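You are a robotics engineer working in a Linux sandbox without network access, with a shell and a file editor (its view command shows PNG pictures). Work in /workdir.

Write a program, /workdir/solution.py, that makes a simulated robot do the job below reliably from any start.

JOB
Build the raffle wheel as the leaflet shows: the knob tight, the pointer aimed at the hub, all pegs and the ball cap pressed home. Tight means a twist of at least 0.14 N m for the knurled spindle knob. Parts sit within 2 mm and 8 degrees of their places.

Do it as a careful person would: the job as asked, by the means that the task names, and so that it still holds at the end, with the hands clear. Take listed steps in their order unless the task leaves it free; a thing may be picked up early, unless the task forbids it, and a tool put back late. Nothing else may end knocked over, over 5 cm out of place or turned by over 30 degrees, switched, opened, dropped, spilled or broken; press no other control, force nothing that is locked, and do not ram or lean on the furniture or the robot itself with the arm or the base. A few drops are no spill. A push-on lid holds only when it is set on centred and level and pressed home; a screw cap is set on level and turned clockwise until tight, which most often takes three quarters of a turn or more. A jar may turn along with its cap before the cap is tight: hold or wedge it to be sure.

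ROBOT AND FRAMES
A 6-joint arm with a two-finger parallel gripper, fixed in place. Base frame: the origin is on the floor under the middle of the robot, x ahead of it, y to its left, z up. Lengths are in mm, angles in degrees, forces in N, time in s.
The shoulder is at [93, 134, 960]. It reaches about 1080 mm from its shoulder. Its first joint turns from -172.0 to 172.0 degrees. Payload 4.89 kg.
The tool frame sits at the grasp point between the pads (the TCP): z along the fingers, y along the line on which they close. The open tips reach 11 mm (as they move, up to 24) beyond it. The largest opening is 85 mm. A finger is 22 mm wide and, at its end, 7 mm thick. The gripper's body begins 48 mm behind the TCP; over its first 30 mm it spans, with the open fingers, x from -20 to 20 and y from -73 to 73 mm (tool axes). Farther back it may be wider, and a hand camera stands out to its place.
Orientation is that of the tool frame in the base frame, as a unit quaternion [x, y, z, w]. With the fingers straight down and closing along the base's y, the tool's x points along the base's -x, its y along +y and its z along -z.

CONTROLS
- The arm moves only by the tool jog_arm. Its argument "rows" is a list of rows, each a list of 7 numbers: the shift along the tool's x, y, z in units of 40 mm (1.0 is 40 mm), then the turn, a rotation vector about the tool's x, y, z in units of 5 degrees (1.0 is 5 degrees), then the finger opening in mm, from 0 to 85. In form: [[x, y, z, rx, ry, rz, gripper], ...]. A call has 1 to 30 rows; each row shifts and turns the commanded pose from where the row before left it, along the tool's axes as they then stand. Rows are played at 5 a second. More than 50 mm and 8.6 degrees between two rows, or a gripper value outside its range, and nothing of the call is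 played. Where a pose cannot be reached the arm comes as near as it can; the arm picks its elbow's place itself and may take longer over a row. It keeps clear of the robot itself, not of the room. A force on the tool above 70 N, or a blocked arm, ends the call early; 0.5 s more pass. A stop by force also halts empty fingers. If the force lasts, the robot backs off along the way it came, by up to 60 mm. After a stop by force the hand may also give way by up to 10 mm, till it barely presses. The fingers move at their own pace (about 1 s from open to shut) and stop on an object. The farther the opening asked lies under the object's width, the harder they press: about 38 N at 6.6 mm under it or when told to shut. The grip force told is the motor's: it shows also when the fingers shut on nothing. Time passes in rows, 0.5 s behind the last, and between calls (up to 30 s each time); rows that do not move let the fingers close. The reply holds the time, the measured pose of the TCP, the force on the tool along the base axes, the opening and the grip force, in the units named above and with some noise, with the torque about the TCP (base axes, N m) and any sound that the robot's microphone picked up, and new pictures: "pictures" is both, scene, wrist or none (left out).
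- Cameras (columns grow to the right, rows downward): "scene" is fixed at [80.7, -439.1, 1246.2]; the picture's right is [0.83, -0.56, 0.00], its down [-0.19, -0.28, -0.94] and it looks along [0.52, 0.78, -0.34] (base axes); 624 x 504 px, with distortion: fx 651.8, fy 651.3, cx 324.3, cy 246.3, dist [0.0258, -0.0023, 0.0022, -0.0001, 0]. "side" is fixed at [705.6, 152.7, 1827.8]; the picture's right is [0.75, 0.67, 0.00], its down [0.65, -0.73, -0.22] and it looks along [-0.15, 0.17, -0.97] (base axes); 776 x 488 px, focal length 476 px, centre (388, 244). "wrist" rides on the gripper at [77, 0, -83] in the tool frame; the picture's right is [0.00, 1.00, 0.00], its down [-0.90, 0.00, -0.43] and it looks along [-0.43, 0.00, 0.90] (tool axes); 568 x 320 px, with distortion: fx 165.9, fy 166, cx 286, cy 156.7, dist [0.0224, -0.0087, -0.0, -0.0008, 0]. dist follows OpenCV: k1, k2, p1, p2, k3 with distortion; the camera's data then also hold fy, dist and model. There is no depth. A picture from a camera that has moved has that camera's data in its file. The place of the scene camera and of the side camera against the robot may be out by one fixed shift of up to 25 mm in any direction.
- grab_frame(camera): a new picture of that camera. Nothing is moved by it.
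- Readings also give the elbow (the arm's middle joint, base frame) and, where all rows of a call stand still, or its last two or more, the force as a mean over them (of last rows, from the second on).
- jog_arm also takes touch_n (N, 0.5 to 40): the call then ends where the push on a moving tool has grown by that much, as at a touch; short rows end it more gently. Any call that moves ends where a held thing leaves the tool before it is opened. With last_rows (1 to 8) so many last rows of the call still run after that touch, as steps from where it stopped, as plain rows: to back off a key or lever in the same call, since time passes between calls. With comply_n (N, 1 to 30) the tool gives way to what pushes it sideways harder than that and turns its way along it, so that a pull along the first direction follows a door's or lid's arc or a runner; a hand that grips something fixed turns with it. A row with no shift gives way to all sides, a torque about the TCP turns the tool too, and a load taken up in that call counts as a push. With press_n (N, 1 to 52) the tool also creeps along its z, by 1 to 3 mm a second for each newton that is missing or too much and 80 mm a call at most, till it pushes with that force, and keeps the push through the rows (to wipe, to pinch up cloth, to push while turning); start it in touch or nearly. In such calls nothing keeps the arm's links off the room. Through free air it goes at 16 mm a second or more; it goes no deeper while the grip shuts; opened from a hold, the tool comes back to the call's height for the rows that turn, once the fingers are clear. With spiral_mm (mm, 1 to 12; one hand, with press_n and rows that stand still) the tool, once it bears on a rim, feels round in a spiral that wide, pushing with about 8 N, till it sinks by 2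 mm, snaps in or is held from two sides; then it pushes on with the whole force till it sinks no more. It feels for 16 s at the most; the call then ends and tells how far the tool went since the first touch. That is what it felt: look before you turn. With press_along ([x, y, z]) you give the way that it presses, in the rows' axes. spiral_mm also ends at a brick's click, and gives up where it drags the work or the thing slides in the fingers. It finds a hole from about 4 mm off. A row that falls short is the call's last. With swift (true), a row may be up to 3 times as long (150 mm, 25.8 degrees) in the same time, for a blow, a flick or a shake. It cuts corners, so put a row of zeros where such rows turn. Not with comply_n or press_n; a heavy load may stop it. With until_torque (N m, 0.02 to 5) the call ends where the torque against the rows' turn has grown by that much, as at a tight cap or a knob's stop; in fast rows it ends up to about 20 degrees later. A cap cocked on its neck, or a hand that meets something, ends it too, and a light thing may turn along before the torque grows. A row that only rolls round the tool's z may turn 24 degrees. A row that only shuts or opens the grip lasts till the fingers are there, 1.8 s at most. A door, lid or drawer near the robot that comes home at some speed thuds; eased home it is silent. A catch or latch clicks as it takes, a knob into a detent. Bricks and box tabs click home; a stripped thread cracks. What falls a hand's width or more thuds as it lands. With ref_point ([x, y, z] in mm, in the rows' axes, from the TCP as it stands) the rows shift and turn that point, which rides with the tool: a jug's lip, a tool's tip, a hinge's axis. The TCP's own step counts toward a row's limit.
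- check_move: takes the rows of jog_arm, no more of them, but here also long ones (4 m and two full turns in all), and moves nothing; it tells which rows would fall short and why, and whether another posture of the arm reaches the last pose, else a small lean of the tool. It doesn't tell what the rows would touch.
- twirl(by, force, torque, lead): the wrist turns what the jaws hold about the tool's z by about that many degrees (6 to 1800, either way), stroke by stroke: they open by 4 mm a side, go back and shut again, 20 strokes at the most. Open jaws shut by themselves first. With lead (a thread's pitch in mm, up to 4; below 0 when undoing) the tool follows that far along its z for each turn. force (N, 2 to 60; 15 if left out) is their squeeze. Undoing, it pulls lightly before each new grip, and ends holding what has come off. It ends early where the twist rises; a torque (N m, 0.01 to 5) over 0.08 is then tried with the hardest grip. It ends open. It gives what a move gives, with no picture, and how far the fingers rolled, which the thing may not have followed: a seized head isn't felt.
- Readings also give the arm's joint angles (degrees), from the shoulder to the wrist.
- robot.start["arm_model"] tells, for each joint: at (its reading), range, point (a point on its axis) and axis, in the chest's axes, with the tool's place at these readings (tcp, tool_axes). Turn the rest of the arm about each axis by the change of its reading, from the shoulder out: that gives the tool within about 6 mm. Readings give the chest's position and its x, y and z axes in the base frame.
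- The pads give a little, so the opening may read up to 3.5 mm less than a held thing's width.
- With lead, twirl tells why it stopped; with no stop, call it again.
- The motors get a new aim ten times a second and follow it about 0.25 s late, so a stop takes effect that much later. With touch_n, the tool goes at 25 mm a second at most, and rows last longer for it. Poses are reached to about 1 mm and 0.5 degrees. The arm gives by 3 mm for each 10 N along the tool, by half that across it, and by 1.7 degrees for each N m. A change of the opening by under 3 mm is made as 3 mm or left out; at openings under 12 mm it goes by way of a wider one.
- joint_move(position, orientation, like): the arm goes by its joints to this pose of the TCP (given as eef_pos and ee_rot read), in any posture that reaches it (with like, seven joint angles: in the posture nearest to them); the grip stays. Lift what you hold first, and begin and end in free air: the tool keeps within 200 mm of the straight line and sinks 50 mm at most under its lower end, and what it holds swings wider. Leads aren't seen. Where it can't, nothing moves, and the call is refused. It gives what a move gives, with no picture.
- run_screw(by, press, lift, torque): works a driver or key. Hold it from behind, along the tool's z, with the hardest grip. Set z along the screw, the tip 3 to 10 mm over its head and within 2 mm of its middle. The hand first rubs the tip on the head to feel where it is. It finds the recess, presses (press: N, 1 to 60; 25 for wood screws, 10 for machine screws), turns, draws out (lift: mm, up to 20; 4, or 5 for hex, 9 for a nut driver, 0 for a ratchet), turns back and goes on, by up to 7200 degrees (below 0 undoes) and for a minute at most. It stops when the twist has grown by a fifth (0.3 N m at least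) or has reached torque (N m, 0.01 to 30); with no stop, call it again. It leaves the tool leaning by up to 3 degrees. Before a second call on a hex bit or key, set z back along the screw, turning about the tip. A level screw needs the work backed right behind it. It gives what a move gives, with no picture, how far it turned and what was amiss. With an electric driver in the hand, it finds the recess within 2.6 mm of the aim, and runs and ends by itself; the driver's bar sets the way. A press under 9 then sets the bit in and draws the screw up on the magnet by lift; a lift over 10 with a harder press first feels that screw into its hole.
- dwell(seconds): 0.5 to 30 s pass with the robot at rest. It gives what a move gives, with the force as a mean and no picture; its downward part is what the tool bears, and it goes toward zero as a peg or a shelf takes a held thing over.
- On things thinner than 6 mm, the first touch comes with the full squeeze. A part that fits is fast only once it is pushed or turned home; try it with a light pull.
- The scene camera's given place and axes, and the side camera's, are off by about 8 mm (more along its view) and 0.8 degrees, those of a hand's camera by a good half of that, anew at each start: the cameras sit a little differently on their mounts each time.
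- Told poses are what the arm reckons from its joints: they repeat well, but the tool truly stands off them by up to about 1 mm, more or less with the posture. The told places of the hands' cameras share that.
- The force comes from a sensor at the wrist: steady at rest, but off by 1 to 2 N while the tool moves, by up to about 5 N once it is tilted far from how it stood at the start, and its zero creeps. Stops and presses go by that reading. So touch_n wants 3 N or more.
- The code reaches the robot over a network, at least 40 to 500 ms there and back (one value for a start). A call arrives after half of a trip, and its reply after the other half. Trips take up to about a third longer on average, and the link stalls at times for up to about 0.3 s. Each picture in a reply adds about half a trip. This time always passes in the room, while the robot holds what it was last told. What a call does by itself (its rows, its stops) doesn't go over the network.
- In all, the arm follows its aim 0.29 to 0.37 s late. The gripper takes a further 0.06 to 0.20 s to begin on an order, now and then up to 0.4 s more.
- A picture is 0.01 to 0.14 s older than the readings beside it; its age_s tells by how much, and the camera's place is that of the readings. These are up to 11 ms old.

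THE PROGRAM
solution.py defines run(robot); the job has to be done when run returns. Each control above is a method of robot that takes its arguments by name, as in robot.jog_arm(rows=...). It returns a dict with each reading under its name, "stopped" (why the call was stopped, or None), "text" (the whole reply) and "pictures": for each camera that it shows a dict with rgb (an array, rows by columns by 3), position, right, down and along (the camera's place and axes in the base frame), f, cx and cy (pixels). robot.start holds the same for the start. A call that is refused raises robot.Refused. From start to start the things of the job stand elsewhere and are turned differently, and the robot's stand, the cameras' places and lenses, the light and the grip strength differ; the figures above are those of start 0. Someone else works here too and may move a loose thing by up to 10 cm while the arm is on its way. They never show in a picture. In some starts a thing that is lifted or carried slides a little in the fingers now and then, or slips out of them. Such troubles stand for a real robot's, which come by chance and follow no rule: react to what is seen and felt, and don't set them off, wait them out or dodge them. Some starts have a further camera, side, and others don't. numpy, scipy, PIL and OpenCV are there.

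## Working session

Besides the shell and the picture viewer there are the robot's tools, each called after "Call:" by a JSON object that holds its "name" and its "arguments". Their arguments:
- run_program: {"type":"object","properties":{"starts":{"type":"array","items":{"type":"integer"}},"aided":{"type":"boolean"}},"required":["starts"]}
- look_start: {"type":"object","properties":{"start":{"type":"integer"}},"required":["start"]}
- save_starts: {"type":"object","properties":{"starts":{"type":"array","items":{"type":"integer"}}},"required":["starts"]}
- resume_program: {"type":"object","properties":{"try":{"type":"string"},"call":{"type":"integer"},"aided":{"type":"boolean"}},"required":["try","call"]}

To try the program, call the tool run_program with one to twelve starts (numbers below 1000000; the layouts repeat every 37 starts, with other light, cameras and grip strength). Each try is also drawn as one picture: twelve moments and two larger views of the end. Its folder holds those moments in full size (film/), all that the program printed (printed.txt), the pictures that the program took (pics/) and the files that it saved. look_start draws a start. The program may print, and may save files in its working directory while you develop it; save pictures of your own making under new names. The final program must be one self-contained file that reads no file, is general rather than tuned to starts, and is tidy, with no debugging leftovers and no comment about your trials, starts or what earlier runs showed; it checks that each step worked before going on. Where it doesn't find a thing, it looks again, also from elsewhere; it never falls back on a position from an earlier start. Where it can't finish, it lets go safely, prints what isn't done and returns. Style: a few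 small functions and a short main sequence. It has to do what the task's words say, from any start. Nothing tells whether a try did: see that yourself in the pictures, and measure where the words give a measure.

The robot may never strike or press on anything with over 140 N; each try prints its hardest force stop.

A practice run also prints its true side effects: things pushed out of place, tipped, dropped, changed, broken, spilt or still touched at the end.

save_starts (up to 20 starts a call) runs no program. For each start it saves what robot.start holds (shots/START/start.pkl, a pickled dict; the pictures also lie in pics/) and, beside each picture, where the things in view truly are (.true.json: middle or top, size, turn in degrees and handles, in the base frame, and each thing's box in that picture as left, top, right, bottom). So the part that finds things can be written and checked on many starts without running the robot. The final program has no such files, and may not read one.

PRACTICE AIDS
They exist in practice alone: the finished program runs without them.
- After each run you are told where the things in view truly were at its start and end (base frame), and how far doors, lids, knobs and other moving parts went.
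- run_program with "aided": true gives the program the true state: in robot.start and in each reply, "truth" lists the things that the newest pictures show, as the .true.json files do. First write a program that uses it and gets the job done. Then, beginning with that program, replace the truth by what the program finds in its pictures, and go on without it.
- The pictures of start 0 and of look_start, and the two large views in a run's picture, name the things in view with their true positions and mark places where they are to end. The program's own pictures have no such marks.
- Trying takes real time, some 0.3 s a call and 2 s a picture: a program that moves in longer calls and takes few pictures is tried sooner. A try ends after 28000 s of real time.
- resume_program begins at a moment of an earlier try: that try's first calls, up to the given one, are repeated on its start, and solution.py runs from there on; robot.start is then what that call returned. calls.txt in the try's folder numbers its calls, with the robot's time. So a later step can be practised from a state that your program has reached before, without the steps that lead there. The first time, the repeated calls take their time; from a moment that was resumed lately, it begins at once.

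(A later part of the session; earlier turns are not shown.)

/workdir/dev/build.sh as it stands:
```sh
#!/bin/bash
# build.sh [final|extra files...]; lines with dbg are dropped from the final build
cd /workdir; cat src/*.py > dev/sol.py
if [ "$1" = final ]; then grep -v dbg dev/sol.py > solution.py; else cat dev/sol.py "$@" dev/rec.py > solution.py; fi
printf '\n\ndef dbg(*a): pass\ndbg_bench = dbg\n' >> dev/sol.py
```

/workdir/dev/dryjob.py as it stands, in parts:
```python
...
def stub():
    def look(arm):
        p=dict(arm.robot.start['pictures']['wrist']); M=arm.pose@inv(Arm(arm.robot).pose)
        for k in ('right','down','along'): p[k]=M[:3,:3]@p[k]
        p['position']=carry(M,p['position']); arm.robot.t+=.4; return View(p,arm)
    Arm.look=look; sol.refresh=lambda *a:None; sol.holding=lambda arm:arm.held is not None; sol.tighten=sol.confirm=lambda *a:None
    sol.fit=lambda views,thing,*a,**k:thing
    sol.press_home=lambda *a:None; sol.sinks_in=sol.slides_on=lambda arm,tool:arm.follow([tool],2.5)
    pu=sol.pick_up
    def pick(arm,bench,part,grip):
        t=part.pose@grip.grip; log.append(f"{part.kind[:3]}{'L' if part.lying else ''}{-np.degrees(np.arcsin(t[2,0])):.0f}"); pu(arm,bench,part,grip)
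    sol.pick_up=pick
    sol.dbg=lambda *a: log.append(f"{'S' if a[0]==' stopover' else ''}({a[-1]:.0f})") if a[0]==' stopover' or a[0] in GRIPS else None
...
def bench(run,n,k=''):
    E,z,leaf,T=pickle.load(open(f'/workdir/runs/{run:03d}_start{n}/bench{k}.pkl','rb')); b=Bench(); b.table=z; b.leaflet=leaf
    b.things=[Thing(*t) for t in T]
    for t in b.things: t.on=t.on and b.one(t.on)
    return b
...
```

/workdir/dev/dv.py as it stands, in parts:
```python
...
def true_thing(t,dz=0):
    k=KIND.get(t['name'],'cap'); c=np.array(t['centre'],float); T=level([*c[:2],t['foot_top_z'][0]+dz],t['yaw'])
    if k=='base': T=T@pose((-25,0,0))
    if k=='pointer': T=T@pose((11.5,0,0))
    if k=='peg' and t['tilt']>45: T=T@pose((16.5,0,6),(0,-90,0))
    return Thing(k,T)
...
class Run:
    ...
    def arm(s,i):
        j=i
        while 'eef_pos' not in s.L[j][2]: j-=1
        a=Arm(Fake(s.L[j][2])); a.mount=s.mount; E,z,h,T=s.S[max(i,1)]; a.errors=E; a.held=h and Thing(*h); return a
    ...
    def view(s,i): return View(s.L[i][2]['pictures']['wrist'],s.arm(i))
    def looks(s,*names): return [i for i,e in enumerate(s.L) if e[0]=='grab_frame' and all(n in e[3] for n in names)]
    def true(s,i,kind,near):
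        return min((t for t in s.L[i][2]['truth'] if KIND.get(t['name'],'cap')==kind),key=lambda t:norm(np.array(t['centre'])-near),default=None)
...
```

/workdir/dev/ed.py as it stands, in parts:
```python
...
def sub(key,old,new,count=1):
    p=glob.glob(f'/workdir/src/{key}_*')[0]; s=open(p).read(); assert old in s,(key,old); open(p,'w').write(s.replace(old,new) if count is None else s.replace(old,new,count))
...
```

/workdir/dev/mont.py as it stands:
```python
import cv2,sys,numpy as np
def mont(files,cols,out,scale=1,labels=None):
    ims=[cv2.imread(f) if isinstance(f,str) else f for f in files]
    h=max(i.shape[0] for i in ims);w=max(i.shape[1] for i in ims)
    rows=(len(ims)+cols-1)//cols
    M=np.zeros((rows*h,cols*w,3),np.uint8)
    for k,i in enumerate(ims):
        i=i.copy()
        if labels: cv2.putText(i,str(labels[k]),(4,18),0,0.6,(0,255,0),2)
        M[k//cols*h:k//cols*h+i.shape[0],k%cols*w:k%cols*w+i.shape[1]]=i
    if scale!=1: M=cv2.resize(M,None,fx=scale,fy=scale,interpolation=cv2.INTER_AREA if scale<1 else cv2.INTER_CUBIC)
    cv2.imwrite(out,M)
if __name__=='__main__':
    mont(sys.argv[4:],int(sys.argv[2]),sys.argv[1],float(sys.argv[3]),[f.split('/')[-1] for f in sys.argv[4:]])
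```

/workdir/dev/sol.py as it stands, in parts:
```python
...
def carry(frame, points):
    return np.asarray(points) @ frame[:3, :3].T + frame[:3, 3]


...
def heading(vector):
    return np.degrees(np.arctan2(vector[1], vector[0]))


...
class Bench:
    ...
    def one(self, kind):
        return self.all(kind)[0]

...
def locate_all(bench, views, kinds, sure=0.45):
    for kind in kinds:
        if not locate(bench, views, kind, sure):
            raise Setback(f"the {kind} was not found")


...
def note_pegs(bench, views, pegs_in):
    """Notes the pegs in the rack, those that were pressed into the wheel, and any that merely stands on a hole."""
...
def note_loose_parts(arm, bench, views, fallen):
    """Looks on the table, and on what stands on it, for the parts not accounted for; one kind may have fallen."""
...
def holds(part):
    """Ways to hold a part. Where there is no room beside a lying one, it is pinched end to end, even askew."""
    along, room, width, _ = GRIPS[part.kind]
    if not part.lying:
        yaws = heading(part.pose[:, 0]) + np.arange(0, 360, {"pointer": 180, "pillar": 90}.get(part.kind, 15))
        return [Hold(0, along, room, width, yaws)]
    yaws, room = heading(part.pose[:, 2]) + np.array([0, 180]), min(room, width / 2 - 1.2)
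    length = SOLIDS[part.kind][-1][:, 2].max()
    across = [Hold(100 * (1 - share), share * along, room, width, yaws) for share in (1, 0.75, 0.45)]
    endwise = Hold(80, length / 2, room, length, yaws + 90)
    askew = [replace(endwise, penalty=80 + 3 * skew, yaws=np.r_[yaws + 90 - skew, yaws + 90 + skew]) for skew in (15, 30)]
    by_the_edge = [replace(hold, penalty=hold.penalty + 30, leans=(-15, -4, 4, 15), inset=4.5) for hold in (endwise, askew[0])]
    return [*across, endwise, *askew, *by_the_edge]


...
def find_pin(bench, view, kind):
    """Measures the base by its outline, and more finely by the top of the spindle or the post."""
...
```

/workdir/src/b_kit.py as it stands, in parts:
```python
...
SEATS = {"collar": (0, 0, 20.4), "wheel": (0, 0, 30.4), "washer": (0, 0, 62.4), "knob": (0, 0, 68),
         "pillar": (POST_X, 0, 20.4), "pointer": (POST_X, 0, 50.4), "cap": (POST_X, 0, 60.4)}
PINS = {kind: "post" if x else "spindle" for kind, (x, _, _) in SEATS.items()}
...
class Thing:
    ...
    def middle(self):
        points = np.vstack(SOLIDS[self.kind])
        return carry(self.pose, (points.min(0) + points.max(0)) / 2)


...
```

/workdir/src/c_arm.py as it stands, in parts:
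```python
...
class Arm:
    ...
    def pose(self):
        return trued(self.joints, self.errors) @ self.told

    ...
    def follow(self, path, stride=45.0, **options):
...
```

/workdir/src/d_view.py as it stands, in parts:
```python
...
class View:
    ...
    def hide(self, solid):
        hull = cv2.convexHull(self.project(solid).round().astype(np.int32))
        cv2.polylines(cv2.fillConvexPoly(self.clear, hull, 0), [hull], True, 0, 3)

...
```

```bash
cd /workdir; cat src/d_view.py src/e_spot.py; cat dev/dv.py dev/dry.py dev/rec.py
```

```text
# ---------------------------------------------------------------- pictures

EDGE_COLOURS = np.array([[0.25, 0.25, 0.25], [1, -1, 0], [0.5, 0.5, -1]], np.float32)  # hue counts more than shade
NEAR, FAR = (3, 2, 1.5, 1), (7, 4, 2.5, 1.5, 1)  # within how many pixels the rounds of a fit look for edges
FIXED = 0.01
RESTING = (20, 20, FIXED, FIXED, FIXED, 20)  # how far a fit may shift a thing along x, y and z, and turn it about them
ROCKING = (20, 20, 0.5, 0.3, 0.3, 20)
SLIDING = (2, 2, FIXED, FIXED, FIXED, FIXED)


class View:
    """One picture with its camera; in the hand camera's, the fingers are masked."""

    def __init__(self, picture, arm=None):
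        self.rgb = picture["rgb"].astype(np.float32)
        self.lens = np.array([[picture["f"], 0, picture["cx"]], [0, picture.get("fy", picture["f"]), picture["cy"]], [0, 0, 1]])
        self.dist = np.array(picture.get("dist", np.zeros(5)), float)
        axes = Rotation.from_matrix(np.column_stack([picture[axis] for axis in ("right", "down", "along")]))
        self.pose = pose(picture["position"], axes.as_rotvec(degrees=True))
        self.clear = np.pad(np.ones(np.subtract(self.rgb.shape[:2], 8), np.float32), 4)
        if arm:
            self.joints, self.told = arm.joints, arm.told @ arm.mount
            self.correct(arm.errors)
            for box in hand_boxes(arm.reply["width"])[:-3] + [((-23, 23), (-40, 40), (-60, -48))]:
                self.hide(carry(arm.pose, list(product(*box))))

    def correct(self, errors):
        self.pose = trued(self.joints, errors) @ self.told @ pose(errors[:3], errors[3:6])
        return self

    def hide(self, solid):
        hull = cv2.convexHull(self.project(solid).round().astype(np.int32))
        cv2.polylines(cv2.fillConvexPoly(self.clear, hull, 0), [hull], True, 0, 3)

    def project(self, points):
        local = (points - self.pose[:3, 3]) @ self.pose[:3, :3]
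        x, y = (local[..., i] / np.maximum(local[..., 2], 1) for i in (0, 1))
        k1, k2, p1, p2, k3 = self.dist
        r2 = np.minimum(x * x + y * y, 4.5)
        gain = 1 + r2 * (k1 + r2 * (k2 + r2 * k3)) + 2 * np.clip(p1 * y + p2 * x, -0.1, 0.1)
        return np.stack([x * gain + p2 * r2, y * gain + p1 * r2], -1) * self.lens.diagonal()[:2] + self.lens[:2, 2]

    def rays(self, pixels):
        flat = cv2.undistortPoints(np.array(pixels, float).reshape(-1, 1, 2), self.lens, self.dist)[:, 0]
        return unit(np.column_stack([flat, np.ones(len(flat))]) @ self.pose[:3, :3].T)

    def from_above(self, grid):
        """The colours at a grid of points, and where they are in view."""
        pixels = self.project(grid)
        return sample(self.rgb, pixels), sample(self.clear, pixels) > 0.9


def sample(image, pixels):
    where = np.array(pixels, np.float32, ndmin=3).clip(-9, 9999)
    return cv2.remap(image, where, None, cv2.INTER_CUBIC).reshape(pixels.shape[:-1] + image.shape[2:])


def level_grid(middle, reach, cell):
    steps = np.arange(-reach, reach + cell / 2, cell)
    return np.stack(np.meshgrid(steps, steps, [0.0]), -1)[:, :, 0] + middle


def outline(view, thing):
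    """Points on a thing's silhouette and marks that it does not hide itself, with their normals in the picture."""
    solids = thing.solids
    rims = [solid[cv2.convexHull(view.project(solid).astype(np.float32), returnPoints=False)[:, 0]] for solid in solids]
    lines = [np.vstack([rim, rim[:1]]) for rim in rims]
    facing = unit(view.pose[:3, 3] - thing.pose[:3, 3]) @ thing.pose[:3, 2]
    if abs(facing) > 0.1:
        lines += [carry(thing.pose, mark) for mark in (MARKS if facing > 0 else UNDERSIDES).get(thing.kind, ())]
    points, normals, owners = [], [], []
    for owner, line in enumerate(lines):
        pixels = view.project(line)
        legs = np.diff(pixels, axis=0)
        run = np.r_[0, np.cumsum(norm(np.diff(pixels.clip(-100, 700), axis=0), axis=1) + 1e-6)]
        count = int(np.clip(run[-1] / 1.5, 6, 400 if thing.kind == "base" else 150))
        leg, part = np.divmod(np.interp((np.arange(count) + 0.5) * run[-1] / count, run, np.arange(len(run))), 1)
        leg = leg.astype(int)
        points.append(line[leg] + part[:, None] * (line[leg + 1] - line[leg]))
        normals.append(unit(legs[leg, ::-1] * (1, -1)))
        owners.append(np.full(count, owner))
    points, normals, owners = np.vstack(points), np.vstack(normals), np.concatenate(owners)
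    pixels, shown = view.project(points), np.ones(len(points), bool)
    in_front = (owners >= len(solids)) & (facing < 0 or thing.kind in PINS.values())
    for owner, line in enumerate(lines[:len(solids)]):
        corners = view.project(line)
        outward = unit(np.diff(corners, axis=0)[:, ::-1] * (1, -1))
        covered = (pixels @ outward.T - (corners[1:] * outward).sum(1)).max(1) < 0.3
        if owner or thing.kind not in MARKS:  # what rises from a marked first piece shows against it
            shown &= ~covered | (owners == owner) | in_front
    return points[shown], normals[shown]


def find_edges(view, pixels, normals, reach, flatten):
    """How far along each normal the strongest colour edge lies, and whether there is one."""
    along = np.arange(-reach - 0.75, reach + 0.8, 0.25)
    colours = sample(view.rgb, pixels[:, None] + normals[:, None] * along[:, None])
    colours = colours @ EDGE_COLOURS.T * (150 / (np.abs(colours).mean(2, keepdims=True) + 8)) ** flatten
    slope, along = norm(colours[:, 4:] - colours[:, :-4], axis=2), along[3:-3]
    before, here, after = slope[:, :-2], slope[:, 1:-1], slope[:, 2:]
    peaks = here * (here >= before) * (here > after) * (1 - 0.4 * (along / reach) ** 2)
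    best = np.arange(len(peaks)), peaks.argmax(1)
    fine = 0.125 * (before - after)[best] / np.minimum((before - 2 * here + after)[best], -1e-6)
    return along[best[1]] + fine.clip(-0.2, 0.2), peaks[best] > 5


def match(view, thing, reach):
    """Outline points with an edge near them, their normals, those edges' pixels, and the count of points in view."""
    points, normals = outline(view, thing)
    pixels = view.project(points)
    seen = sample(view.clear, pixels) > 0.9
    offset, found = find_edges(view, pixels, normals, reach, 0.75 if thing.kind == "peg" else 0.3)
    use = seen & found
    return points[use], normals[use], (pixels + normals * offset[:, None])[use], seen


def misfit(view, matched, motion=np.eye(4)):
    points, normals, edges, _ = matched
    return ((view.project(carry(motion, points)) - edges) * normals).sum(1)


def about(middle, change):
    """The motion by a shift and a turn (six numbers) about a point."""
    return pose(middle + change[:3], change[3:]) @ pose(-middle)


def surest(things):
    return max(things, key=lambda thing: thing.score, default=None)


def fit(views, thing, reaches=NEAR, freedom=RESTING):
    """The thing moved onto the edges in the pictures; its score is the share of its outline that lies on them."""
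    thing, total = replace(thing), np.zeros(6)
    stiffness = np.diag(1 / np.square(freedom))
    for reach in reaches:
        matches = [(view, match(view, thing, reach)) for view in views]
        middle, change = thing.solids[-1].mean(0), np.zeros(6)
        gaps = [np.concatenate([misfit(*pair, about(middle, probe)) for pair in matches]) for probe in np.eye(7, 6) * 0.1]
        slopes = (np.array(gaps[:6]) - gaps[6]) / 0.1
        for scale in (reach, reach / 2, reach / 4):
            weighted = slopes / (1 + ((gaps[6] + change @ slopes) / scale) ** 2)
            change = -np.linalg.solve(weighted @ slopes.T + stiffness, weighted @ gaps[6] + stiffness @ total)
        thing.pose, total = about(middle, change) @ thing.pose, total + change
    matches = [(view, match(view, thing, 2.2)) for view in views]
    seen = np.concatenate([matched[3] for _, matched in matches])
    on_edge = sum(np.clip(1.5 - 1.25 * np.abs(misfit(*pair)), 0, 1).sum() for pair in matches)
    return replace(thing, score=on_edge / max(seen.sum(), min(0.7 * len(seen) / len(views), 60)))


# ---------------------------------------------------------------- finding things

TINTS = {  # weights of log(red / green), log(green / blue) and log(green) that set each kind off against the table
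    "wheel": (1, 0, 0), "base": (0.5, -0.5, -0.3), "rack": (0, 1, -0.3),
    "collar": (-0.5, 1, 0), "knob": (-0.5, 1, 0), "pointer": (-0.5, 1, 0),
    "washer": (-0.3, -0.5, 0), "pillar": (-1, 0, 0), "cap": (0.5, 0, 0), "peg": (-1.5, -1.5, 0),
}
LARGE = ("base", "wheel", "rack")
LEAFLET_TOP = 270


def shades(rgb):
    return np.log(np.maximum(rgb, 0) + 8) @ np.float32([[1, 0, 0], [-1, 1, 1], [0, -1, 0]])


def stencils(thing, cell):
    """Masks from above, about the thing's middle, of where its tint should be and where not."""
    middle, border = thing.middle, 4
    size = int(np.abs(np.vstack(thing.solids) - middle)[:, :2].max() / cell) + border + 2
    inside = np.zeros((2 * size + 1, 2 * size + 1), np.float32)
    for solid in thing.solids:
        cv2.fillConvexPoly(inside, cv2.convexHull(((solid - middle)[:, :2] / cell + size).round().astype(np.int32)), 1)
    ring = cv2.dilate(inside, cv2.getStructuringElement(cv2.MORPH_ELLIPSE, (2 * border + 1,) * 2)) - inside
    local = np.moveaxis(carry(inv(thing.pose), level_grid(middle, size * cell, cell)), 2, 0)
    if thing.kind == "wheel":  # red sectors against green ones
        wave = np.cos(np.radians(3 * heading(local)))
        return inside * (wave > 0.8), inside * (wave < -0.8)
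    bare = norm(local[:2], axis=0) > 115 if thing.kind == "base" else 1  # the wheel may be on it
    return cv2.erode(inside, None) * bare, ring


def tint_map(views, kind, grid):
    """The tint that most pictures agree on at each point of a grid, and where enough of them show it."""
    tints = np.sort([np.where(seen, shades(rgb) @ np.float32(TINTS[kind]), np.inf)
                     for rgb, seen in (view.from_above(grid) for view in views)], axis=0)
    count = np.isfinite(tints).sum(0)
    seen = count >= (2 if len(views) > 3 else 1)
    return np.where(seen, np.take_along_axis(tints, (count[None] - 1) // 2, 0)[0], 0), seen


def spot(views, rests, ground, around, reach, most):
    """For each patch of a kind's tint near a point, a few guesses at how the thing rests there."""
    kind, foot = rests[0].kind, rests[0].foot
    cell = 5 if kind in LARGE else 2
    grid = level_grid((*around[:2], min(rests[0].middle[2], foot + 14)), reach, cell)
    tint, seen = tint_map(views, kind, grid)
    tint = cv2.medianBlur(tint, 5) if kind in LARGE else tint
    free = np.abs(ground.height(grid, 0) - foot) < 3
    seen &= free | (kind not in LARGE)
    layers, contrasts = np.dstack([seen, seen * tint, seen * tint ** 2]), []
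    for rest in rests:
        sums = [cv2.filter2D(layers, -1, mask / mask.sum(), borderType=0) for mask in stencils(rest, cell)]
        share, mean, power = np.moveaxis(sums, 3, 0)
        mean, power = mean / np.maximum(share, 0.05), power / np.maximum(share, 0.05)
        contrasts.append((mean[0] - mean[1]) / np.sqrt(np.abs(power - mean ** 2).sum(0) + 0.02) * share.min(0))
    contrasts = np.array(contrasts) * free * (norm(grid - SHOULDER, axis=2) < 1130)
    groups = np.array_split(range(len(rests)), min(len(rests), 3))
    for _ in range(most):
        best = contrasts.max(0)
        if best.max() < (1 if kind in ("base", "wheel") else 0.6):
            return
        near = norm(grid - grid[best == best.max()][0], axis=2) < 4 * cell ** 2
        guesses = []
        for group in groups:
            local = contrasts[:, near][group]
            which, where = np.unravel_index(local.argmax(), local.shape)
            rest = rests[group[which]]
            guesses.append(Thing(kind, pose((grid[near][where] - rest.middle) * (1, 1, 0)) @ rest.pose))
        contrasts[:, near] = 0
        yield guesses


def stands_out(views, thing):
    """By how much the thing has more of its tint than what lies round it."""
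    gains = []
    for view in views:
        rim = cv2.convexHull(view.project(max(thing.solids, key=lambda solid: np.ptp(solid, axis=0).prod())).astype(np.float32))[:, 0]
        inner, outer = (rim.mean(0) + share * (rim - rim.mean(0)) for share in (0.7, 1.4))
        if sample(view.clear, inner).mean() > 0.8:
            gains.append(np.median(shades(sample(view.rgb, inner)), 0) - np.median(shades(sample(view.rgb, outer)), 0))
    return np.median(gains, 0) @ TINTS[thing.kind] if gains else 0


def ways_to_lie(kind, height, tilt=0):
    period, step = {"wheel": (120, 15), "base": (360, 8), "rack": (180, 10)}.get(kind, (SYMMETRY.get(kind, 1), 15))
    return [at_rest(kind, UP * height, yaw, tilt) for yaw in range(0, 360 if tilt % 180 else period, step)]


def nearest_views(views, point):
    def distance(view):
        return norm(view.pose[:3, 3] - point) + 1000 * (1 - sample(view.clear, view.project(point + circle(15, 0))).mean())
    return sorted(views, key=distance)[:5]


def find(views, rests, ground, around, reach, most, spread=0):
    """Things that lie near a point in one of the given ways; the fits also start that spread off each patch."""
    found, shifts = [], level_grid((0, 0, 0), spread, spread or 1).reshape(-1, 3)
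    for guesses in spot(views, rests, ground, around, reach, most):
        near = nearest_views(views, guesses[0].middle)
        starts = [replace(guess, pose=pose(shift) @ guess.pose) for guess in guesses for shift in shifts]
        thing = surest(fit(near, start, (5, *NEAR)) for start in starts)
        if thing.kind in LARGE or stands_out(near, thing) > 0.1:
            found.append(thing)
    return found


def features(view):
    grey = cv2.normalize(np.log(view.rgb.mean(2) + 8), None, 0, 255, cv2.NORM_MINMAX).astype(np.uint8)
    keys, looks = cv2.SIFT_create(contrastThreshold=0.02).detectAndCompute(grey, view.clear.astype(np.uint8))
    return view.pose[:3, 3], view.rays([key.pt for key in keys] + [(0, 0)]), looks


def point_cloud(views):
    """The places of features that show in two pictures."""
    points, marked = [np.zeros(3)], [found for found in map(features, views) if len(found[1]) > 5]
    for (eye, rays, looks), (other_eye, other_rays, other_looks) in combinations(marked, 2):
        for best, second in cv2.BFMatcher().knnMatch(looks, other_looks, 2):
            if best.distance < 0.85 * second.distance and norm(other_eye - eye) > 50:
                pair = np.column_stack([rays[best.queryIdx], -other_rays[best.trainIdx]])
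                depths = np.linalg.lstsq(pair, other_eye - eye, rcond=None)[0]
                if norm(eye + pair @ depths - other_eye) < 5 and depths.min() > 60:
                    points.append(eye + depths[0] * pair[:, 0])
    return np.array(points)


def find_leaflet(views, table):
    """The leaflet on its stand as a flight of steps; it is the slanting plane with the most features."""
    slant, width, planes = np.tan(np.radians(30)), 435, []
    points = point_cloud(views) - UP * table
    points = points[(points[:, 2] > 30) & (points[:, 2] < LEAFLET_TOP)]
    for yaw in range(360):
        x, y, z = carry(level(yaw=-yaw), points).T
        counts, bounds = np.histogram(x - slant * z, np.arange(300, 1400, 4))
        foot = bounds[np.convolve(counts, np.ones(3), "same").argmax()] + 2
        planes.append((y[np.abs(x - slant * z - foot) < 6], foot, yaw))
    across, foot, yaw = max(planes, key=lambda plane: len(plane[0]))
    if len(across) < 40:
        raise Setback("the leaflet was not found")
    left, right = np.percentile(across, (2, 98))
    frame = level(UP * table, yaw) @ pose((foot, (left + right) / 2, 0))
    half = width - min(right - left, width) / 2
    return [carry(frame, block(100 - slant * z / 2, half, 0, z + 10, 100 + slant * z / 2)) for z in range(0, LEAFLET_TOP, 10)]


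import sys,pickle,glob,json; sys.path.insert(0,'/workdir/dev')
from sol import *
import sol
from mont import mont
np.set_printoptions(suppress=True,linewidth=200,precision=2)
MOUNT=pose((76.9,0,-83.03),(-20,-20,88.37))
class Fake:
    def __init__(s,start):
        T=pose(start['eef_pos'],Rotation.from_quat(start['ee_rot']).as_rotvec(degrees=True))@MOUNT
        s.start={**start,'pictures':{**start.get('pictures',{}),'wrist':dict(rgb=np.zeros((9,9,3)),f=1,cx=0,cy=0,position=T[:3,3],right=T[:3,0],down=T[:3,1],along=T[:3,2])}}
class Real:
    def __init__(s,start): s.start=start
def mkview(pic,reply,errors=np.zeros(10)):
    a=Arm(Fake(reply)); a.errors=np.array(errors,float); v=View(pic,a); v.tool=a.pose; return v
def start(n): return pickle.load(open(f'/workdir/shots/{n}/start.pkl','rb'))
def truth(n):
    out={}
    for f in glob.glob(f'/workdir/shots/{n%37}/pics/*.true.json'):
        for t in json.load(open(f))['things']: out[(t['name'],tuple(t['centre']))]=t
    return list(out.values())
def rec(run,n):
    f=open(f'/workdir/runs/{run:03d}_start{n}/rec.pkl','rb'); out=[]
    while True:
        try: e=pickle.load(f)
        except Exception: return out
        for p in e[2]['pictures'].values(): p['rgb']=cv2.imdecode(p['rgb'],1)
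        out.append(e)
def startno(run): return int(glob.glob(f'/workdir/runs/{run:03d}_*')[0].split('start')[-1])
def show(v,things=(),box=None,k=2,mask=True,pad=12):
    pts=[v.project(outline(v,t)[0]) for t in things]
    if isinstance(box,str):
        uv=np.vstack(pts); c=(uv.min(0)+uv.max(0))/2; r=(uv.max(0)-uv.min(0)).max()/2+pad; box=[*(c-r),*(c+r)]; k=k/(2*r)
    if box is None: box=[0,0,*v.rgb.shape[1::-1]]
    im=v.rgb[...,::-1].copy()
    if mask: im[...,0]+=(1-v.clear)*60
    M=np.array([[k,0,-box[0]*k],[0,k,-box[1]*k]],float)
    im=cv2.warpAffine(im,M,(int(round((box[2]-box[0])*k)),int(round((box[3]-box[1])*k))),flags=cv2.INTER_CUBIC).clip(0,255).astype(np.uint8)
    for t,uv in zip(things,pts):
        uv=(uv-box[:2])*k
        for p in uv.clip(-9,9999): cv2.circle(im,tuple(np.round(p).astype(int).tolist()),1 if k>3 else 0,(255,255,0),-1)
        if len(uv): cv2.putText(im,f'{t.kind[:3]}{t.score*100:.0f}',tuple(uv.max(0).clip(-99,9999).astype(int).tolist()),0,.4,(255,0,0),1)
    return im
S11=(3,8,11,12,15,18,20,21,24,30,33,36)
def views11(n):
    E,z=pickle.load(open('/workdir/dev/cal11.pkl','rb'))[n]; L=rec(11,n); V=[]
    for i,e in enumerate(L):
        if e[0]=='grab_frame': V.append(mkview(e[2]['pictures']['wrist'],L[i-1][2],E)); V[-1].truth=e[2]['truth']
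    return V,z+.5
KIND={'raffle wheel base':'base','brass thrust collar':'collar','number wheel':'wheel','blue fibre washer':'washer','green pillar':'pillar','brass pointer':'pointer','knurled spindle knob':'knob','wheel peg':'peg'}
def true_thing(t,dz=0):
    k=KIND.get(t['name'],'cap'); c=np.array(t['centre'],float); T=level([*c[:2],t['foot_top_z'][0]+dz],t['yaw'])
    if k=='base': T=T@pose((-25,0,0))
    if k=='pointer': T=T@pose((11.5,0,0))
    if k=='peg' and t['tilt']>45: T=T@pose((16.5,0,6),(0,-90,0))
    return Thing(k,T)
def load(run,n):
    E,z,leaf,things=pickle.load(open(f'/workdir/runs/{run:03d}_start{n}/bench.pkl','rb')); L=rec(run,n); V=[]; last=L[0][2]
    for i,e in enumerate(L):
        if e[0]=='grab_frame': v=mkview(e[2]['pictures']['wrist'],last,E); v.truth=e[2].get('truth'); v.stack=e[3]; v.i=i; V.append(v)
        else: last=e[2]
    return V,z,leaf,[Thing(*t[:2]) for t in things]
class Run:
    "a recorded run: state(i) is what the program believed when it made call i"
    def __init__(s,run,n):
        s.L=rec(run,n); s.mount=Arm(Real(s.L[0][2])).mount if run>17 and s.L[0][2].get('time_s')==0 else MOUNT; s.S={}; s.n=n; f=open(f'/workdir/runs/{run:03d}_start{n}/state.pkl','rb')
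        while True:
            try: e=pickle.load(f); s.S[e[0]]=e[1:]
            except Exception: break
    def arm(s,i):
        j=i
        while 'eef_pos' not in s.L[j][2]: j-=1
        a=Arm(Fake(s.L[j][2])); a.mount=s.mount; E,z,h,T=s.S[max(i,1)]; a.errors=E; a.held=h and Thing(*h); return a
    def bench(s,i):
        E,z,h,T=s.S[i]; b=Bench(); b.table=z; b.things=[Thing(*t[:3]) for t in T]
        for t,u in zip(b.things,T): t.on=None if u[3] is None else b.things[u[3]]
        return b
    def view(s,i): return View(s.L[i][2]['pictures']['wrist'],s.arm(i))
    def looks(s,*names): return [i for i,e in enumerate(s.L) if e[0]=='grab_frame' and all(n in e[3] for n in names)]
    def true(s,i,kind,near):
        return min((t for t in s.L[i][2]['truth'] if KIND.get(t['name'],'cap')==kind),key=lambda t:norm(np.array(t['centre'])-near),default=None)
def runs(run): return sorted(int(d.split('start')[-1]) for d in glob.glob(f'/workdir/runs/{run:03d}_*'))
def profile(v,T,r,z0,z1,k=12,step=2,gamma=1):
    "picture laid on the plane through T's z axis that faces the camera"
    z=T[:3,2]; x=unit(np.cross(z,T[:3,3]-v.pose[:3,3])); Z,X=np.meshgrid(np.arange(z1,z0,-1/k),np.arange(-r,r,1/k),indexing='ij')
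    im=sample(v.rgb,v.project(T[:3,3]+Z[...,None]*z+X[...,None]*x)).clip(0,255); im=np.ascontiguousarray((255*(im/255)**gamma).astype(np.uint8)[...,::-1])
    for h in range(int(np.ceil(z0/step))*step,z1,step):
        y=int((z1-h)*k); cv2.putText(im,str(h),(0,y+4),0,.38,(255,0,0))
        for u in range(-int(r/step)*step+step,r,step): im[y-1:y+1,int((u+r)*k)-1:int((u+r)*k)+1]=(255,0,0) if u else (0,0,255)
    return im
"kinematic stand-in for the robot: follows the rows exactly"
from dv import *
class Dry:
    Refused=RuntimeError
    def __init__(s,n): s.start=start(n); s.T=Arm(s).pose; s.t=0; s.w=85
    def rep(s): 
        q=postures(np.array([s.T]))[0][0]; assert not np.isnan(q).any()
        return {'eef_pos':s.T[:3,3],'ee_rot':Rotation.from_matrix(s.T[:3,:3]).as_quat(),'joint angles':np.insert(q,2,0),'stopped':None,'text':'','width':s.w,'force':[0,0,0],'time_s':s.t}
    def jog_arm(s,rows,**k):
        for r in rows:
            assert norm(r[:3])*40<=50 and norm(r[3:6])*5<=8.6; s.T=s.T@pose(np.array(r[:3])*40,np.array(r[3:6])*5); s.w=r[6]
        s.t+=len(rows)*.2+.8; return s.rep()
    def grab_frame(s,camera): s.t+=.4; return s.start


_run = run


def run(robot):
    import pickle, traceback, sys, time

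    class Rec:
        def __init__(s):
            s.n = -1; s.t = 0; s.f = open('rec.pkl', 'wb'); s.start = robot.start; s.Refused = robot.Refused; s.g = open('state.pkl', 'wb')
            s.put('start', {}, robot.start)

        def put(s, name, k, r):
            s.n += 1; s.t = r.get('time_s', s.t); r = dict(r); r['pictures'] = {c: {**p, 'rgb': cv2.imencode('.png', p['rgb'])[1]} for c, p in (r.get('pictures') or {}).items()}
            pickle.dump((name, k, r, [f.name for f in traceback.extract_stack()[-9:-2]]), s.f); s.f.flush()

        def __getattr__(s, name):
            def call(**k):
                f = sys._getframe()
                while f and not {'arm', 'bench'} <= set(f.f_locals): f = f.f_back
                if f:
                    a, b = f.f_locals['arm'], f.f_locals['bench']; T = b.things
                    pickle.dump((s.n + 1, a.errors, b.table, a.held and (a.held.kind, a.held.pose), [(t.kind, t.pose, t.score, T.index(t.on) if t.on in T else None) for t in T]), s.g); s.g.flush()
                r = getattr(robot, name)(**k); s.put(name, k, r); return r
            return call
    global dbg
    log = open('dbg.txt', 'w'); R = Rec()
    np.set_printoptions(suppress=True, precision=2, linewidth=200, legacy='1.25')
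    def dbg(*a): print(f'[{R.n} {R.t:.0f}]', *[round(x, 2) if isinstance(x, float) else x for x in a], file=log, flush=True)
    try:
        _run(R)
    except Exception:
        traceback.print_exc(file=sys.stdout)
    print('cpu', round(time.process_time()))


def dbg_bench(arm, bench, count=[0]):
    import pickle
    data = (arm.errors, bench.table, bench.leaflet, [(t.kind, t.pose, t.score, t.on and t.on.kind) for t in bench.things])
    pickle.dump(data, open(f'bench{count[0] or ""}.pkl', 'wb')); count[0] += 1
```

```bash
cd /workdir; python - <<'E'
s=open('dev/dryjob.py').read()
s=s.replace("sol.sinks_in=sol.slides_on=lambda arm,tool:arm.follow([tool],2.5)","sol.sinks_in=sol.slides_on=lambda arm,tool,kind:arm.follow([tool],2.5); sol.find_pin=lambda *a:None")
open('dev/dryjob.py','w').write(s)
E
dev/build.sh; (time timeout 550 python dev/dryjob.py '018_start118' '013_start103' '015_start109') 2>&1 | tail -20
```

```text
118 t=491 cpu=107 (11)col0 (9)whe0 (7)was0 (5)kno0 (122)pegL30 (inf)S(160)pegL-30 (214)pegL30 (inf)S(294)pegL-15 (inf)S(inf)(127)pegL30 (inf)S(inf)(127)pegL45 (inf)S(inf)(21)peg-30 (inf)S(inf)(27)peg-30 (inf)S(inf)(21)peg-30 (inf)S(inf)(27)peg-30 (inf)S(inf)(24)peg-30 (inf)S(inf)(24)peg-30 (inf)S(inf)(24)peg-30 (inf)S(inf)SETBACK the peg cannot be gripped
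103 t=652 cpu=34 (16)col0 (15)whe0 (143)was-30 (11)kno0 (130)pegL45 (inf)S(367)pegL-45 (196)pegL-30 (inf)S(175)pegL-30 (143)pegL30 (inf)S(298)pegL-15 (125)pegL45 (121)pegL30 (142)pegL30 (27)peg-30 (27)peg-30 (25)peg-30 (28)peg-30 (30)peg-30 (35)peg-30 (50)pil0 (47)poi0 (73)cap-30
109 t=608 cpu=28 (65)col-15 (14)whe0 (31)was0 (8)kno0 (123)pegL30 (136)pegL30 (124)pegL30 (inf)S(350)pegL-15 (inf)S(207)pegL-45 (122)pegL30 (131)pegL45 (21)peg-30 (23)peg-30 (27)peg-30 (25)peg-30 (29)peg-30 (29)peg-30 (26)peg-30 (50)pil0 (40)poi0 (47)cap-15

real	2m49.804s
user	2m48.168s
sys	0m0.808s
```

```bash
cd /workdir; grep -E "^\[[0-9 ]+\] (peg|SETBACK| stopover)" runs/018_start118/dbg.txt | cut -c1-170; ls runs/018_start118/*.pkl; python - <<'E'
import sys; sys.path.insert(0,'dev')
from dryjob import *
b=bench(18,118)
for t in b.things: print(t.kind,t.middle.round(),round(t.score,2),t.on and t.on.kind, round(heading(t.pose[:,2])) if t.lying else '')
E
```

```text
[72 110] peg 5 [0.7  0.68 0.67 0.64 0.62 0.54 0.49]
[154 421] peg [833.93 480.44 756.06] True cost 122.03
[181 460] peg [776.42 390.63 756.06] True cost inf
[181 460]  stopover 156.7
[193 494] peg [612.33 412.25 756.06] True cost 217.38
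[247 571] peg [586.65 454.07 756.06] True cost inf
[247 571]  stopover 311.55
[259 604] peg [588.78 543.72 756.06] True cost inf
[259 604]  stopover inf
[259 604] peg [776.42 390.63 756.06] True cost 126.58
[286 645] peg [588.78 543.72 756.06] True cost inf
[286 645]  stopover inf
[286 645] peg [627.68 276.1  756.06] True cost 127.2
[323 701] peg [588.78 543.72 756.06] True cost inf
[323 701]  stopover inf
[323 701] peg [666.46 458.55 772.56] False cost 22.86
[349 738] peg [588.78 543.72 756.06] True cost inf
[349 738]  stopover inf
[349 738] peg [758.27 550.87 772.56] False cost 29.93
[389 794] peg [588.78 543.72 756.06] True cost inf
[389 794]  stopover inf
[389 794] peg [666.33 504.95 772.56] False cost 23.42
[417 834] peg [588.78 543.72 756.06] True cost inf
[417 834]  stopover inf
[417 834] peg [712.69 504.88 772.56] False cost 23.43
[443 873] peg [588.78 543.72 756.06] True cost inf
[443 873]  stopover inf
[443 873] peg [665.98 550.57 772.56] False cost 30.2
[483 927] peg [588.78 543.72 756.06] True cost inf
[483 927]  stopover inf
[483 927] peg [712.28 550.79 772.56] False cost 29.88
[510 966] peg [588.78 543.72 756.06] True cost inf
[510 966]  stopover inf
[510 966] peg [620.1  504.82 772.56] False cost 25.51
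[538 1006] peg [588.78 543.72 756.06] True cost inf
[538 1006]  stopover inf
[538 1006] SETBACK the peg cannot be gripped
[578 1064] peg 1 [0.73 0.39 0.36]
[578 1064] peg [588.24 544.04 756.06] True cost inf
[578 1064]  stopover 499.44
[585 1102] SETBACK the peg is not in the fingers
[625 1162] peg 1 [0.71 0.42 0.37]
[625 1162] peg [582.05 546.42 756.06] True cost inf
[625 1162]  stopover 232.02
[637 1210] peg [776.21 390.11 756.06] True cost 123.18
runs/018_start118/bench.pkl
runs/018_start118/bench1.pkl
runs/018_start118/bench2.pkl
runs/018_start118/rec.pkl
runs/018_start118/state.pkl
base [400. 440. 790.] 0.95 None 
wheel [ 97. 398. 766.] 0.74 None 
rack [690. 505. 758.] 0.69 None 
peg [666. 459. 773.] 0.81 rack 
peg [758. 551. 773.] 0.8 rack 
peg [666. 505. 773.] 0.78 rack 
peg [713. 505. 773.] 0.77 rack 
peg [666. 551. 773.] 0.75 rack 
peg [712. 551. 773.] 0.75 rack 
peg [620. 505. 773.] 0.75 rack 
collar [686. 352. 755.] 0.76 None 
pointer [605. 349. 755.] 0.81 None 
pillar [830. 426. 765.] 0.75 None 
knob [628. 276. 760.] 0.85 None 
washer [433. 240. 753.] 0.65 None 
cap [830. 297. 762.] 0.85 None 
peg [834. 480. 756.] 0.7 None 166
peg [776. 391. 756.] 0.68 None 68
peg [612. 412. 756.] 0.67 None 3
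peg [587. 454. 756.] 0.64 None -85
peg [589. 544. 756.] 0.62 None 130
```

```bash
cd /workdir; cat dev/ed.py; python - <<'E'
import sys; sys.path.insert(0,'dev')
from ed import *
sub('h_plan','''inset=4.5) for hold in (endwise, askew[0])]''','''inset=4.5)
                   for hold in (across[0], endwise, askew[0])]''')
E
dev/build.sh; cat > /tmp/t1.py <<'E'
import sys; sys.path.insert(0,'/workdir/dev')
from dv import *
sol.dbg=lambda *a: print(*a)
for n,i in ((119,690),(125,623),(120,123),(140,135)):
    r=Run(18,n); a=r.arm(i); b=r.bench(i); v=r.view(i)
    for s in a.held.solids: v.hide(carry(a.pose,s))
    print(n,i,a.held.kind)
    try: find_pin(b,v,PINS[a.held.kind])
    except Setback as e: print('SETBACK',e)
    t=r.true(i,'base',b.one('base').middle)
    if t:
        T=true_thing(t); p=SEATS[a.held.kind]; print('  err',carry(b.one('base').pose,p)-carry(T.pose,p))
E
python /tmp/t1.py & timeout 500 python dev/dryjob.py '018_start118'; wait
```

```text
import glob
def sub(key,old,new,count=1):
    p=glob.glob(f'/workdir/src/{key}_*')[0]; s=open(p).read(); assert old in s,(key,old); open(p,'w').write(s.replace(old,new) if count is None else s.replace(old,new,count))
def between(key,a,b,new):
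    p=glob.glob(f'/workdir/src/{key}_*')[0]; s=open(p).read(); i=s.index(a); j=s.index(b,i+1) if b else len(s); open(p,'w').write(s[:i]+new+s[j:])
119 690 pointer
  pin 0.6565958675217964 [-0.62 -0.12 -0.  ] base 0.7952366526920039 [-0.62 -0.41 -0.  ]
  err [-1.52 -0.8   0.7 ]
125 623 pointer
  pin 0.6384275179372105 [-0.    0.34  0.  ] base 0.7226337273902927 [-0.74 -1.42  0.  ]
  err [ 0.85 -0.11  0.48]
120 123 washer
  pin 0.5822474236727021 [-0.53 -0.01 -0.  ] base 0.6151973703938503 [-3.2   0.84 -0.  ]
  err [-0.32  0.23  0.29]
140 135 washer
  pin 0.3992202675838866 [-0.11 -4.85 -0.  ] base 0.5917961087163619 [-1.97 -6.19 -0.  ]
  err [-2.75  0.41  1.27]
118 t=491 cpu=102 (11)col0 (9)whe0 (7)was0 (5)kno0 (122)pegL30 (inf)S(160)pegL-30 (214)pegL30 (inf)S(294)pegL-15 (inf)S(inf)(127)pegL30 (inf)S(inf)(127)pegL45 (inf)S(inf)(21)peg-30 (inf)S(inf)(27)peg-30 (inf)S(inf)(21)peg-30 (inf)S(inf)(27)peg-30 (inf)S(inf)(24)peg-30 (inf)S(inf)(24)peg-30 (inf)S(inf)(24)peg-30 (inf)S(inf)SETBACK the peg cannot be grippedTraceback (most recent call last):
  File "<stdin>", line 3, in <module>
  File "/workdir/dev/ed.py", line 3, in sub
    p=glob.glob(f'/workdir/src/{key}_*')[0]; s=open(p).read(); assert old in s,(key,old); open(p,'w').write(s.replace(old,new) if count is None else s.replace(old,new,count))
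      ~~~~~~~~~~~~~~~~~~~~~~~~~~~~~~~~~~^^^
IndexError: list index out of range
```

```bash
cd /workdir; python - <<'E'
import sys; sys.path.insert(0,'dev')
from ed import *
sub('h','''inset=4.5) for hold in (endwise, askew[0])]''','''inset=4.5)
                   for hold in (across[0], endwise, askew[0])]''')
E
dev/build.sh; (timeout 500 python dev/dryjob.py '018_start118' > /tmp/dj.txt 2>&1 &) ; cat dev/at.py; grep -n "" runs/018_start140/dbg.txt | sed -n '/washer \[/,+40p' | cut -c1-150 | head -70
```

```text
"at.py RUN start:call[:kind[:zoom]] ... : pictures with the believed outlines"
import sys; sys.path.insert(0,'/workdir/dev')
from dv import *
ims=[]; C={}
for a in sys.argv[2:]:
    w=a.split(':'); n,i=int(w[0]),int(w[1]); R=C.setdefault(n,None) or Run(int(sys.argv[1]),n); C[n]=R
    while R.L[i][0]!='grab_frame': i-=1
    v=R.view(i); b=R.bench(i); arm=R.arm(i); T=[t for t in b.things if len(w)>2 and w[2] in(t.kind,'all')]
    if len(w)>2 and w[2]=='held': T=[Thing(arm.held.kind,arm.pose@arm.held.pose)]
    if len(w)>3:
        T=[min(T,key=lambda t:norm((t.middle-arm.pose[:3,3])[:2]))]; im=show(v,T if w[3]!='n' else [],box=(lambda c:[*(c-(71,40)),*(c+(71,40))])(v.project(T[0].middle)),k=4,mask=w[3]!='n')
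    else: im=show(v,T,k=1,mask=bool(T))
    cv2.putText(im,f'{n}:{i}',(4,14),0,.5,(0,255,255)); ims.append(im)
mont(ims,3,'/tmp/a.png',1)
49:[113 190] washer [946.78 512.77 753.78] False cost 133.13
50:[115 196]   refresh washer 0.5 [-0.57 -0.49 -0.  ] [0. 0. 0.]
51:[117 198]   refresh washer 0.51 [ 0.24  0.41 -0.4 ] [-0.  0.  0.]
52:[119 202]   touched -0.29 -0.4
53:[119 202]   refresh washer 0.53 [ 0.24  0.19 -0.  ] [-0.  0.  0.]
54:[120 204]   grip 29.6 [0.3, 1.1, 1.9] [-0.04 -0.76 -0.84]
55:[122 205]   in hand 0.42 0.71 2.04 [-1.44  0.   -0.44] 4.29
56:[122 205]   SLID
57:[124 210]   in hand 0.66 0.68 0.2 [-0.01  0.    0.22] -0.73
58:[124 210]   refresh base 0.43 [-2.33  3.83 -0.  ] [-0.   -0.   -1.58]
59:[124 210]   pin 0.2 [-1.53 -1.04 -0.  ]
60:[127 213]   in hand 0.7 0.72 0.2 [-0.13 -0.    0.06] -0.88
61:[129 215]    aimed [ 0.35  0.11 20.96]
62:[130 216]    slide 5 16.91 [0.4, 0.7, 0.3]
63:[131 218]    slide 9 16.81 [1.1, 1.0, 0.2]
64:[131 218]    try 0 0 False [ 0.06  0.19 16.82] [1.1, 1.0, 0.2]
65:[133 219]   in hand 0.35 0.65 0.83 [-0.45  0.    0.22] 3.43
66:[135 222]   in hand 0.19 0.62 0.73 [-0.17 -0.    0.39] 3.21
67:[135 222]   refresh base 0.35 [-4.37 -0.5  -0.  ] [ 0.  -0.   0.2]
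68:[135 222] SETBACK the base is not where it was
69:[155 248] base [0.65]
70:[161 262] base [0.53]
71:[161 262] threaded washer 0.31 -0.0 [ 0.86  0.5  26.51]
72:[161 262] wheel [0.72]
73:[161 262] rack [0.69]
74:[177 281] standing rack [-0.3  -0.27 -0.26 -0.26 -0.25 -0.25  0.66  0.66  0.68  0.71  0.75  0.8 ]
75:[177 281] standing wheel [0.09 0.1  0.11 0.13 0.14 0.15 0.15 0.16 0.16 0.19 0.19 0.2 ]
76:[177 281] collar 0 []
77:[177 281] pointer 1 [0.79 0.58 0.34]
78:[177 281] pillar 1 [0.76 0.26 0.2 ]
79:[177 281] knob 1 [0.88 0.46 0.43]
80:[177 281] washer 1 [0.62]
81:[177 281] cap 1 [0.7  0.32 0.31]
82:[177 281] peg 6 [0.79 0.76 0.68 0.66 0.66 0.41 0.4  0.38]
83:[177 281] washer [946.43 512.49 753.78] False cost 142.39
84:[179 307]   refresh washer 0.87 [ 0.16  0.26 -0.  ] [-0.  0. -0.]
85:[181 308]   refresh washer 0.9 [ 0.02 -0.25 -0.28] [-0.  0. -0.]
86:[183 313]   touched -0.37 -0.28
87:[183 313]   refresh washer 0.91 [-0.06 -0.06 -0.  ] [-0.  0. -0.]
88:[184 314]   grip 29.6 [0.1, 0.3, 3.0] [ 0.63  0.16 -1.02]
89:[186 316]   in hand 0.78 0.95 0.5 [-0.42  0.    1.08] -1.16
```

```bash
cd /workdir; cat dev/xres.py; cat > /tmp/t2.py <<'E'
import sys,time; sys.path.insert(0,'/workdir/dev')
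from dv import *
np.set_printoptions(legacy='1.25')
sol.dbg=lambda *a: print(*a)
def ex(arm,bench,thing): print('  EXAMINE',thing.kind,round(thing.score,2),thing.middle.round(),round(thing.pose[2,2],1)); return thing
sol.examine=ex
for n,k,fallen in ((143,1,'knob'),(121,0,None),(124,0,None)):
    r=Run(18,n); I=r.looks('survey'); groups=np.split(I,np.where(np.diff(I)>6)[0]+1); I=groups[k]
    V=[r.view(i) for i in I]; b=r.bench(I[-1]); b.leaflet=[]; t0=time.time()
    print(n,I[0],I[-1]); locate_all(b,V[:11],['base','wheel','rack'])
    note_pegs(b,V,0); note_loose_parts(None,b,V,fallen); print('cpu',time.time()-t0)
E
timeout 550 python /tmp/t2.py; cat /tmp/dj.txt
```

```text
"xres.py run start call experiment.py : solution.py = program + restore(robot) with the state after that call + experiment"
import sys,os; sys.path.insert(0,'/workdir/dev')
from dv import *
run_,n,call=map(int,sys.argv[1:4]); R=Run(run_,n)
leaf=pickle.load(open(f'/workdir/runs/{run_:03d}_start{n}/bench.pkl','rb'))[2]
op=[e for e in R.L[:call+1] if e[0]=='jog_arm'][-1][1]['rows'][-1][6]
open('/tmp/restore.py','w').write(f'''

def restore(robot):
    import pickle
    (E, z, h, T), leaf, mount = pickle.loads({pickle.dumps((R.S[call+1],leaf,R.mount))!r})
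    robot.start = robot.jog_arm(rows=[[0, 0, 0, 0, 0, 0, {op}]], pictures='both')
    arm, bench = Arm(robot), Bench(); arm.mount = mount
    arm.errors, arm.opening, arm.held = E, {op}, h and Thing(*h)
    arm.held_width = arm.reply['width']
    bench.table, bench.leaflet, bench.things = z, leaf, [Thing(*t[:3]) for t in T]
    for t, u in zip(bench.things, T): t.on = None if u[3] is None else bench.things[u[3]]
    return arm, bench

''')
os.system(f'/workdir/dev/build.sh /tmp/restore.py {sys.argv[4]}')
143 82 118
base [0.59 0.59]
wheel [0.77]
rack [0.71]
standing wheel [0.12 0.12 0.12 0.13 0.15 0.15 0.16 0.19 0.2  0.22 0.23 0.23]
perched [0.17 0.18 0.18 0.2  0.2  0.21 0.22 0.23 0.23 0.24 0.24 0.25]
standing rack [-0.22 -0.21 -0.19 -0.18  0.8   0.8   0.81  0.84  0.86  0.89  0.89  0.91]
collar 1 [0.76 0.49 0.44]
pointer 1 [0.76 0.42 0.41]
pillar 1 [0.86 0.47 0.31]
knob 1 [0.84 0.58 0.55]
  EXAMINE knob 0.84 [ 357. -286.  761.] 1.0
washer 1 [0.68 0.47 0.47]
cap 1 [0.92 0.36 0.28]
peg 4 [0.77 0.7  0.68 0.59 0.49 0.44]
  EXAMINE peg 0.59 [ 385. -324.  757.] 0.0
cpu 35.89281415939331
121 37 73
base [0.65]
wheel [0.83]
rack [0.67]
standing wheel [0.11 0.12 0.12 0.13 0.13 0.14 0.15 0.19 0.2  0.2  0.25 0.31]
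perched [0.14 0.16 0.17 0.18 0.18 0.19 0.21 0.21 0.22 0.22 0.23 0.24]
standing rack [-0.23 -0.23 -0.22 -0.2  -0.19  0.66  0.68  0.69  0.74  0.77  0.78  0.79]
collar 1 [0.67 0.44 0.35]
pointer 1 [0.66 0.31 0.3 ]
pillar 1 [0.67 0.35 0.33]
knob 1 [0.82 0.42 0.42]
washer 1 [0.58 0.27]
  EXAMINE washer 0.58 [849. 573. 753.] 1.0
cap 1 [0.77 0.15]
peg 5 [0.72 0.72 0.71 0.63 0.62 0.49 0.44]
  EXAMINE peg 0.62 [599. 473. 756.] -0.0
cpu 20.731286764144897
124 36 72
base [0.66]
wheel [0.81]
rack [0.75]
standing wheel [0.08 0.14 0.14 0.15 0.15 0.16 0.18 0.18 0.2  0.2  0.21 0.23]
perched [0.12 0.13 0.15 0.16 0.18 0.18 0.2  0.23 0.24 0.26 0.28 0.29]
standing rack [-0.2  -0.17 -0.13 -0.13  0.73  0.74  0.77  0.8   0.8   0.81  0.82  0.85]
collar 1 [0.76 0.48 0.44]
pointer 1 [0.81 0.3  0.3 ]
pillar 1 [0.86 0.41 0.31]
knob 1 [0.88 0.57 0.3 ]
washer 1 [0.74 0.28]
cap 1 [0.93]
peg 4 [0.67 0.6  0.59 0.53 0.49 0.43]
  EXAMINE peg 0.6 [866. 467. 756.] -0.0
  EXAMINE peg 0.59 [688. 421. 756.] -0.0
  EXAMINE peg 0.53 [787. 410. 756.] -0.0
cpu 21.223881721496582
118 t=489 cpu=102 (11)col0 (9)whe0 (7)was0 (5)kno0 (122)pegL30 (inf)S(155)pegL-30 (219)pegL30 (inf)S(295)pegL-15 (inf)S(inf)(124)pegL30 (inf)S(inf)(125)pegL45 (inf)S(inf)(24)peg-30 (inf)S(inf)(26)peg-30 (inf)S(inf)(24)peg-30 (inf)S(inf)(25)peg-30 (inf)S(inf)(23)peg-30 (inf)S(inf)(26)peg-30 (inf)S(inf)(21)peg-30 (inf)S(inf)SETBACK the peg cannot be gripped
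```

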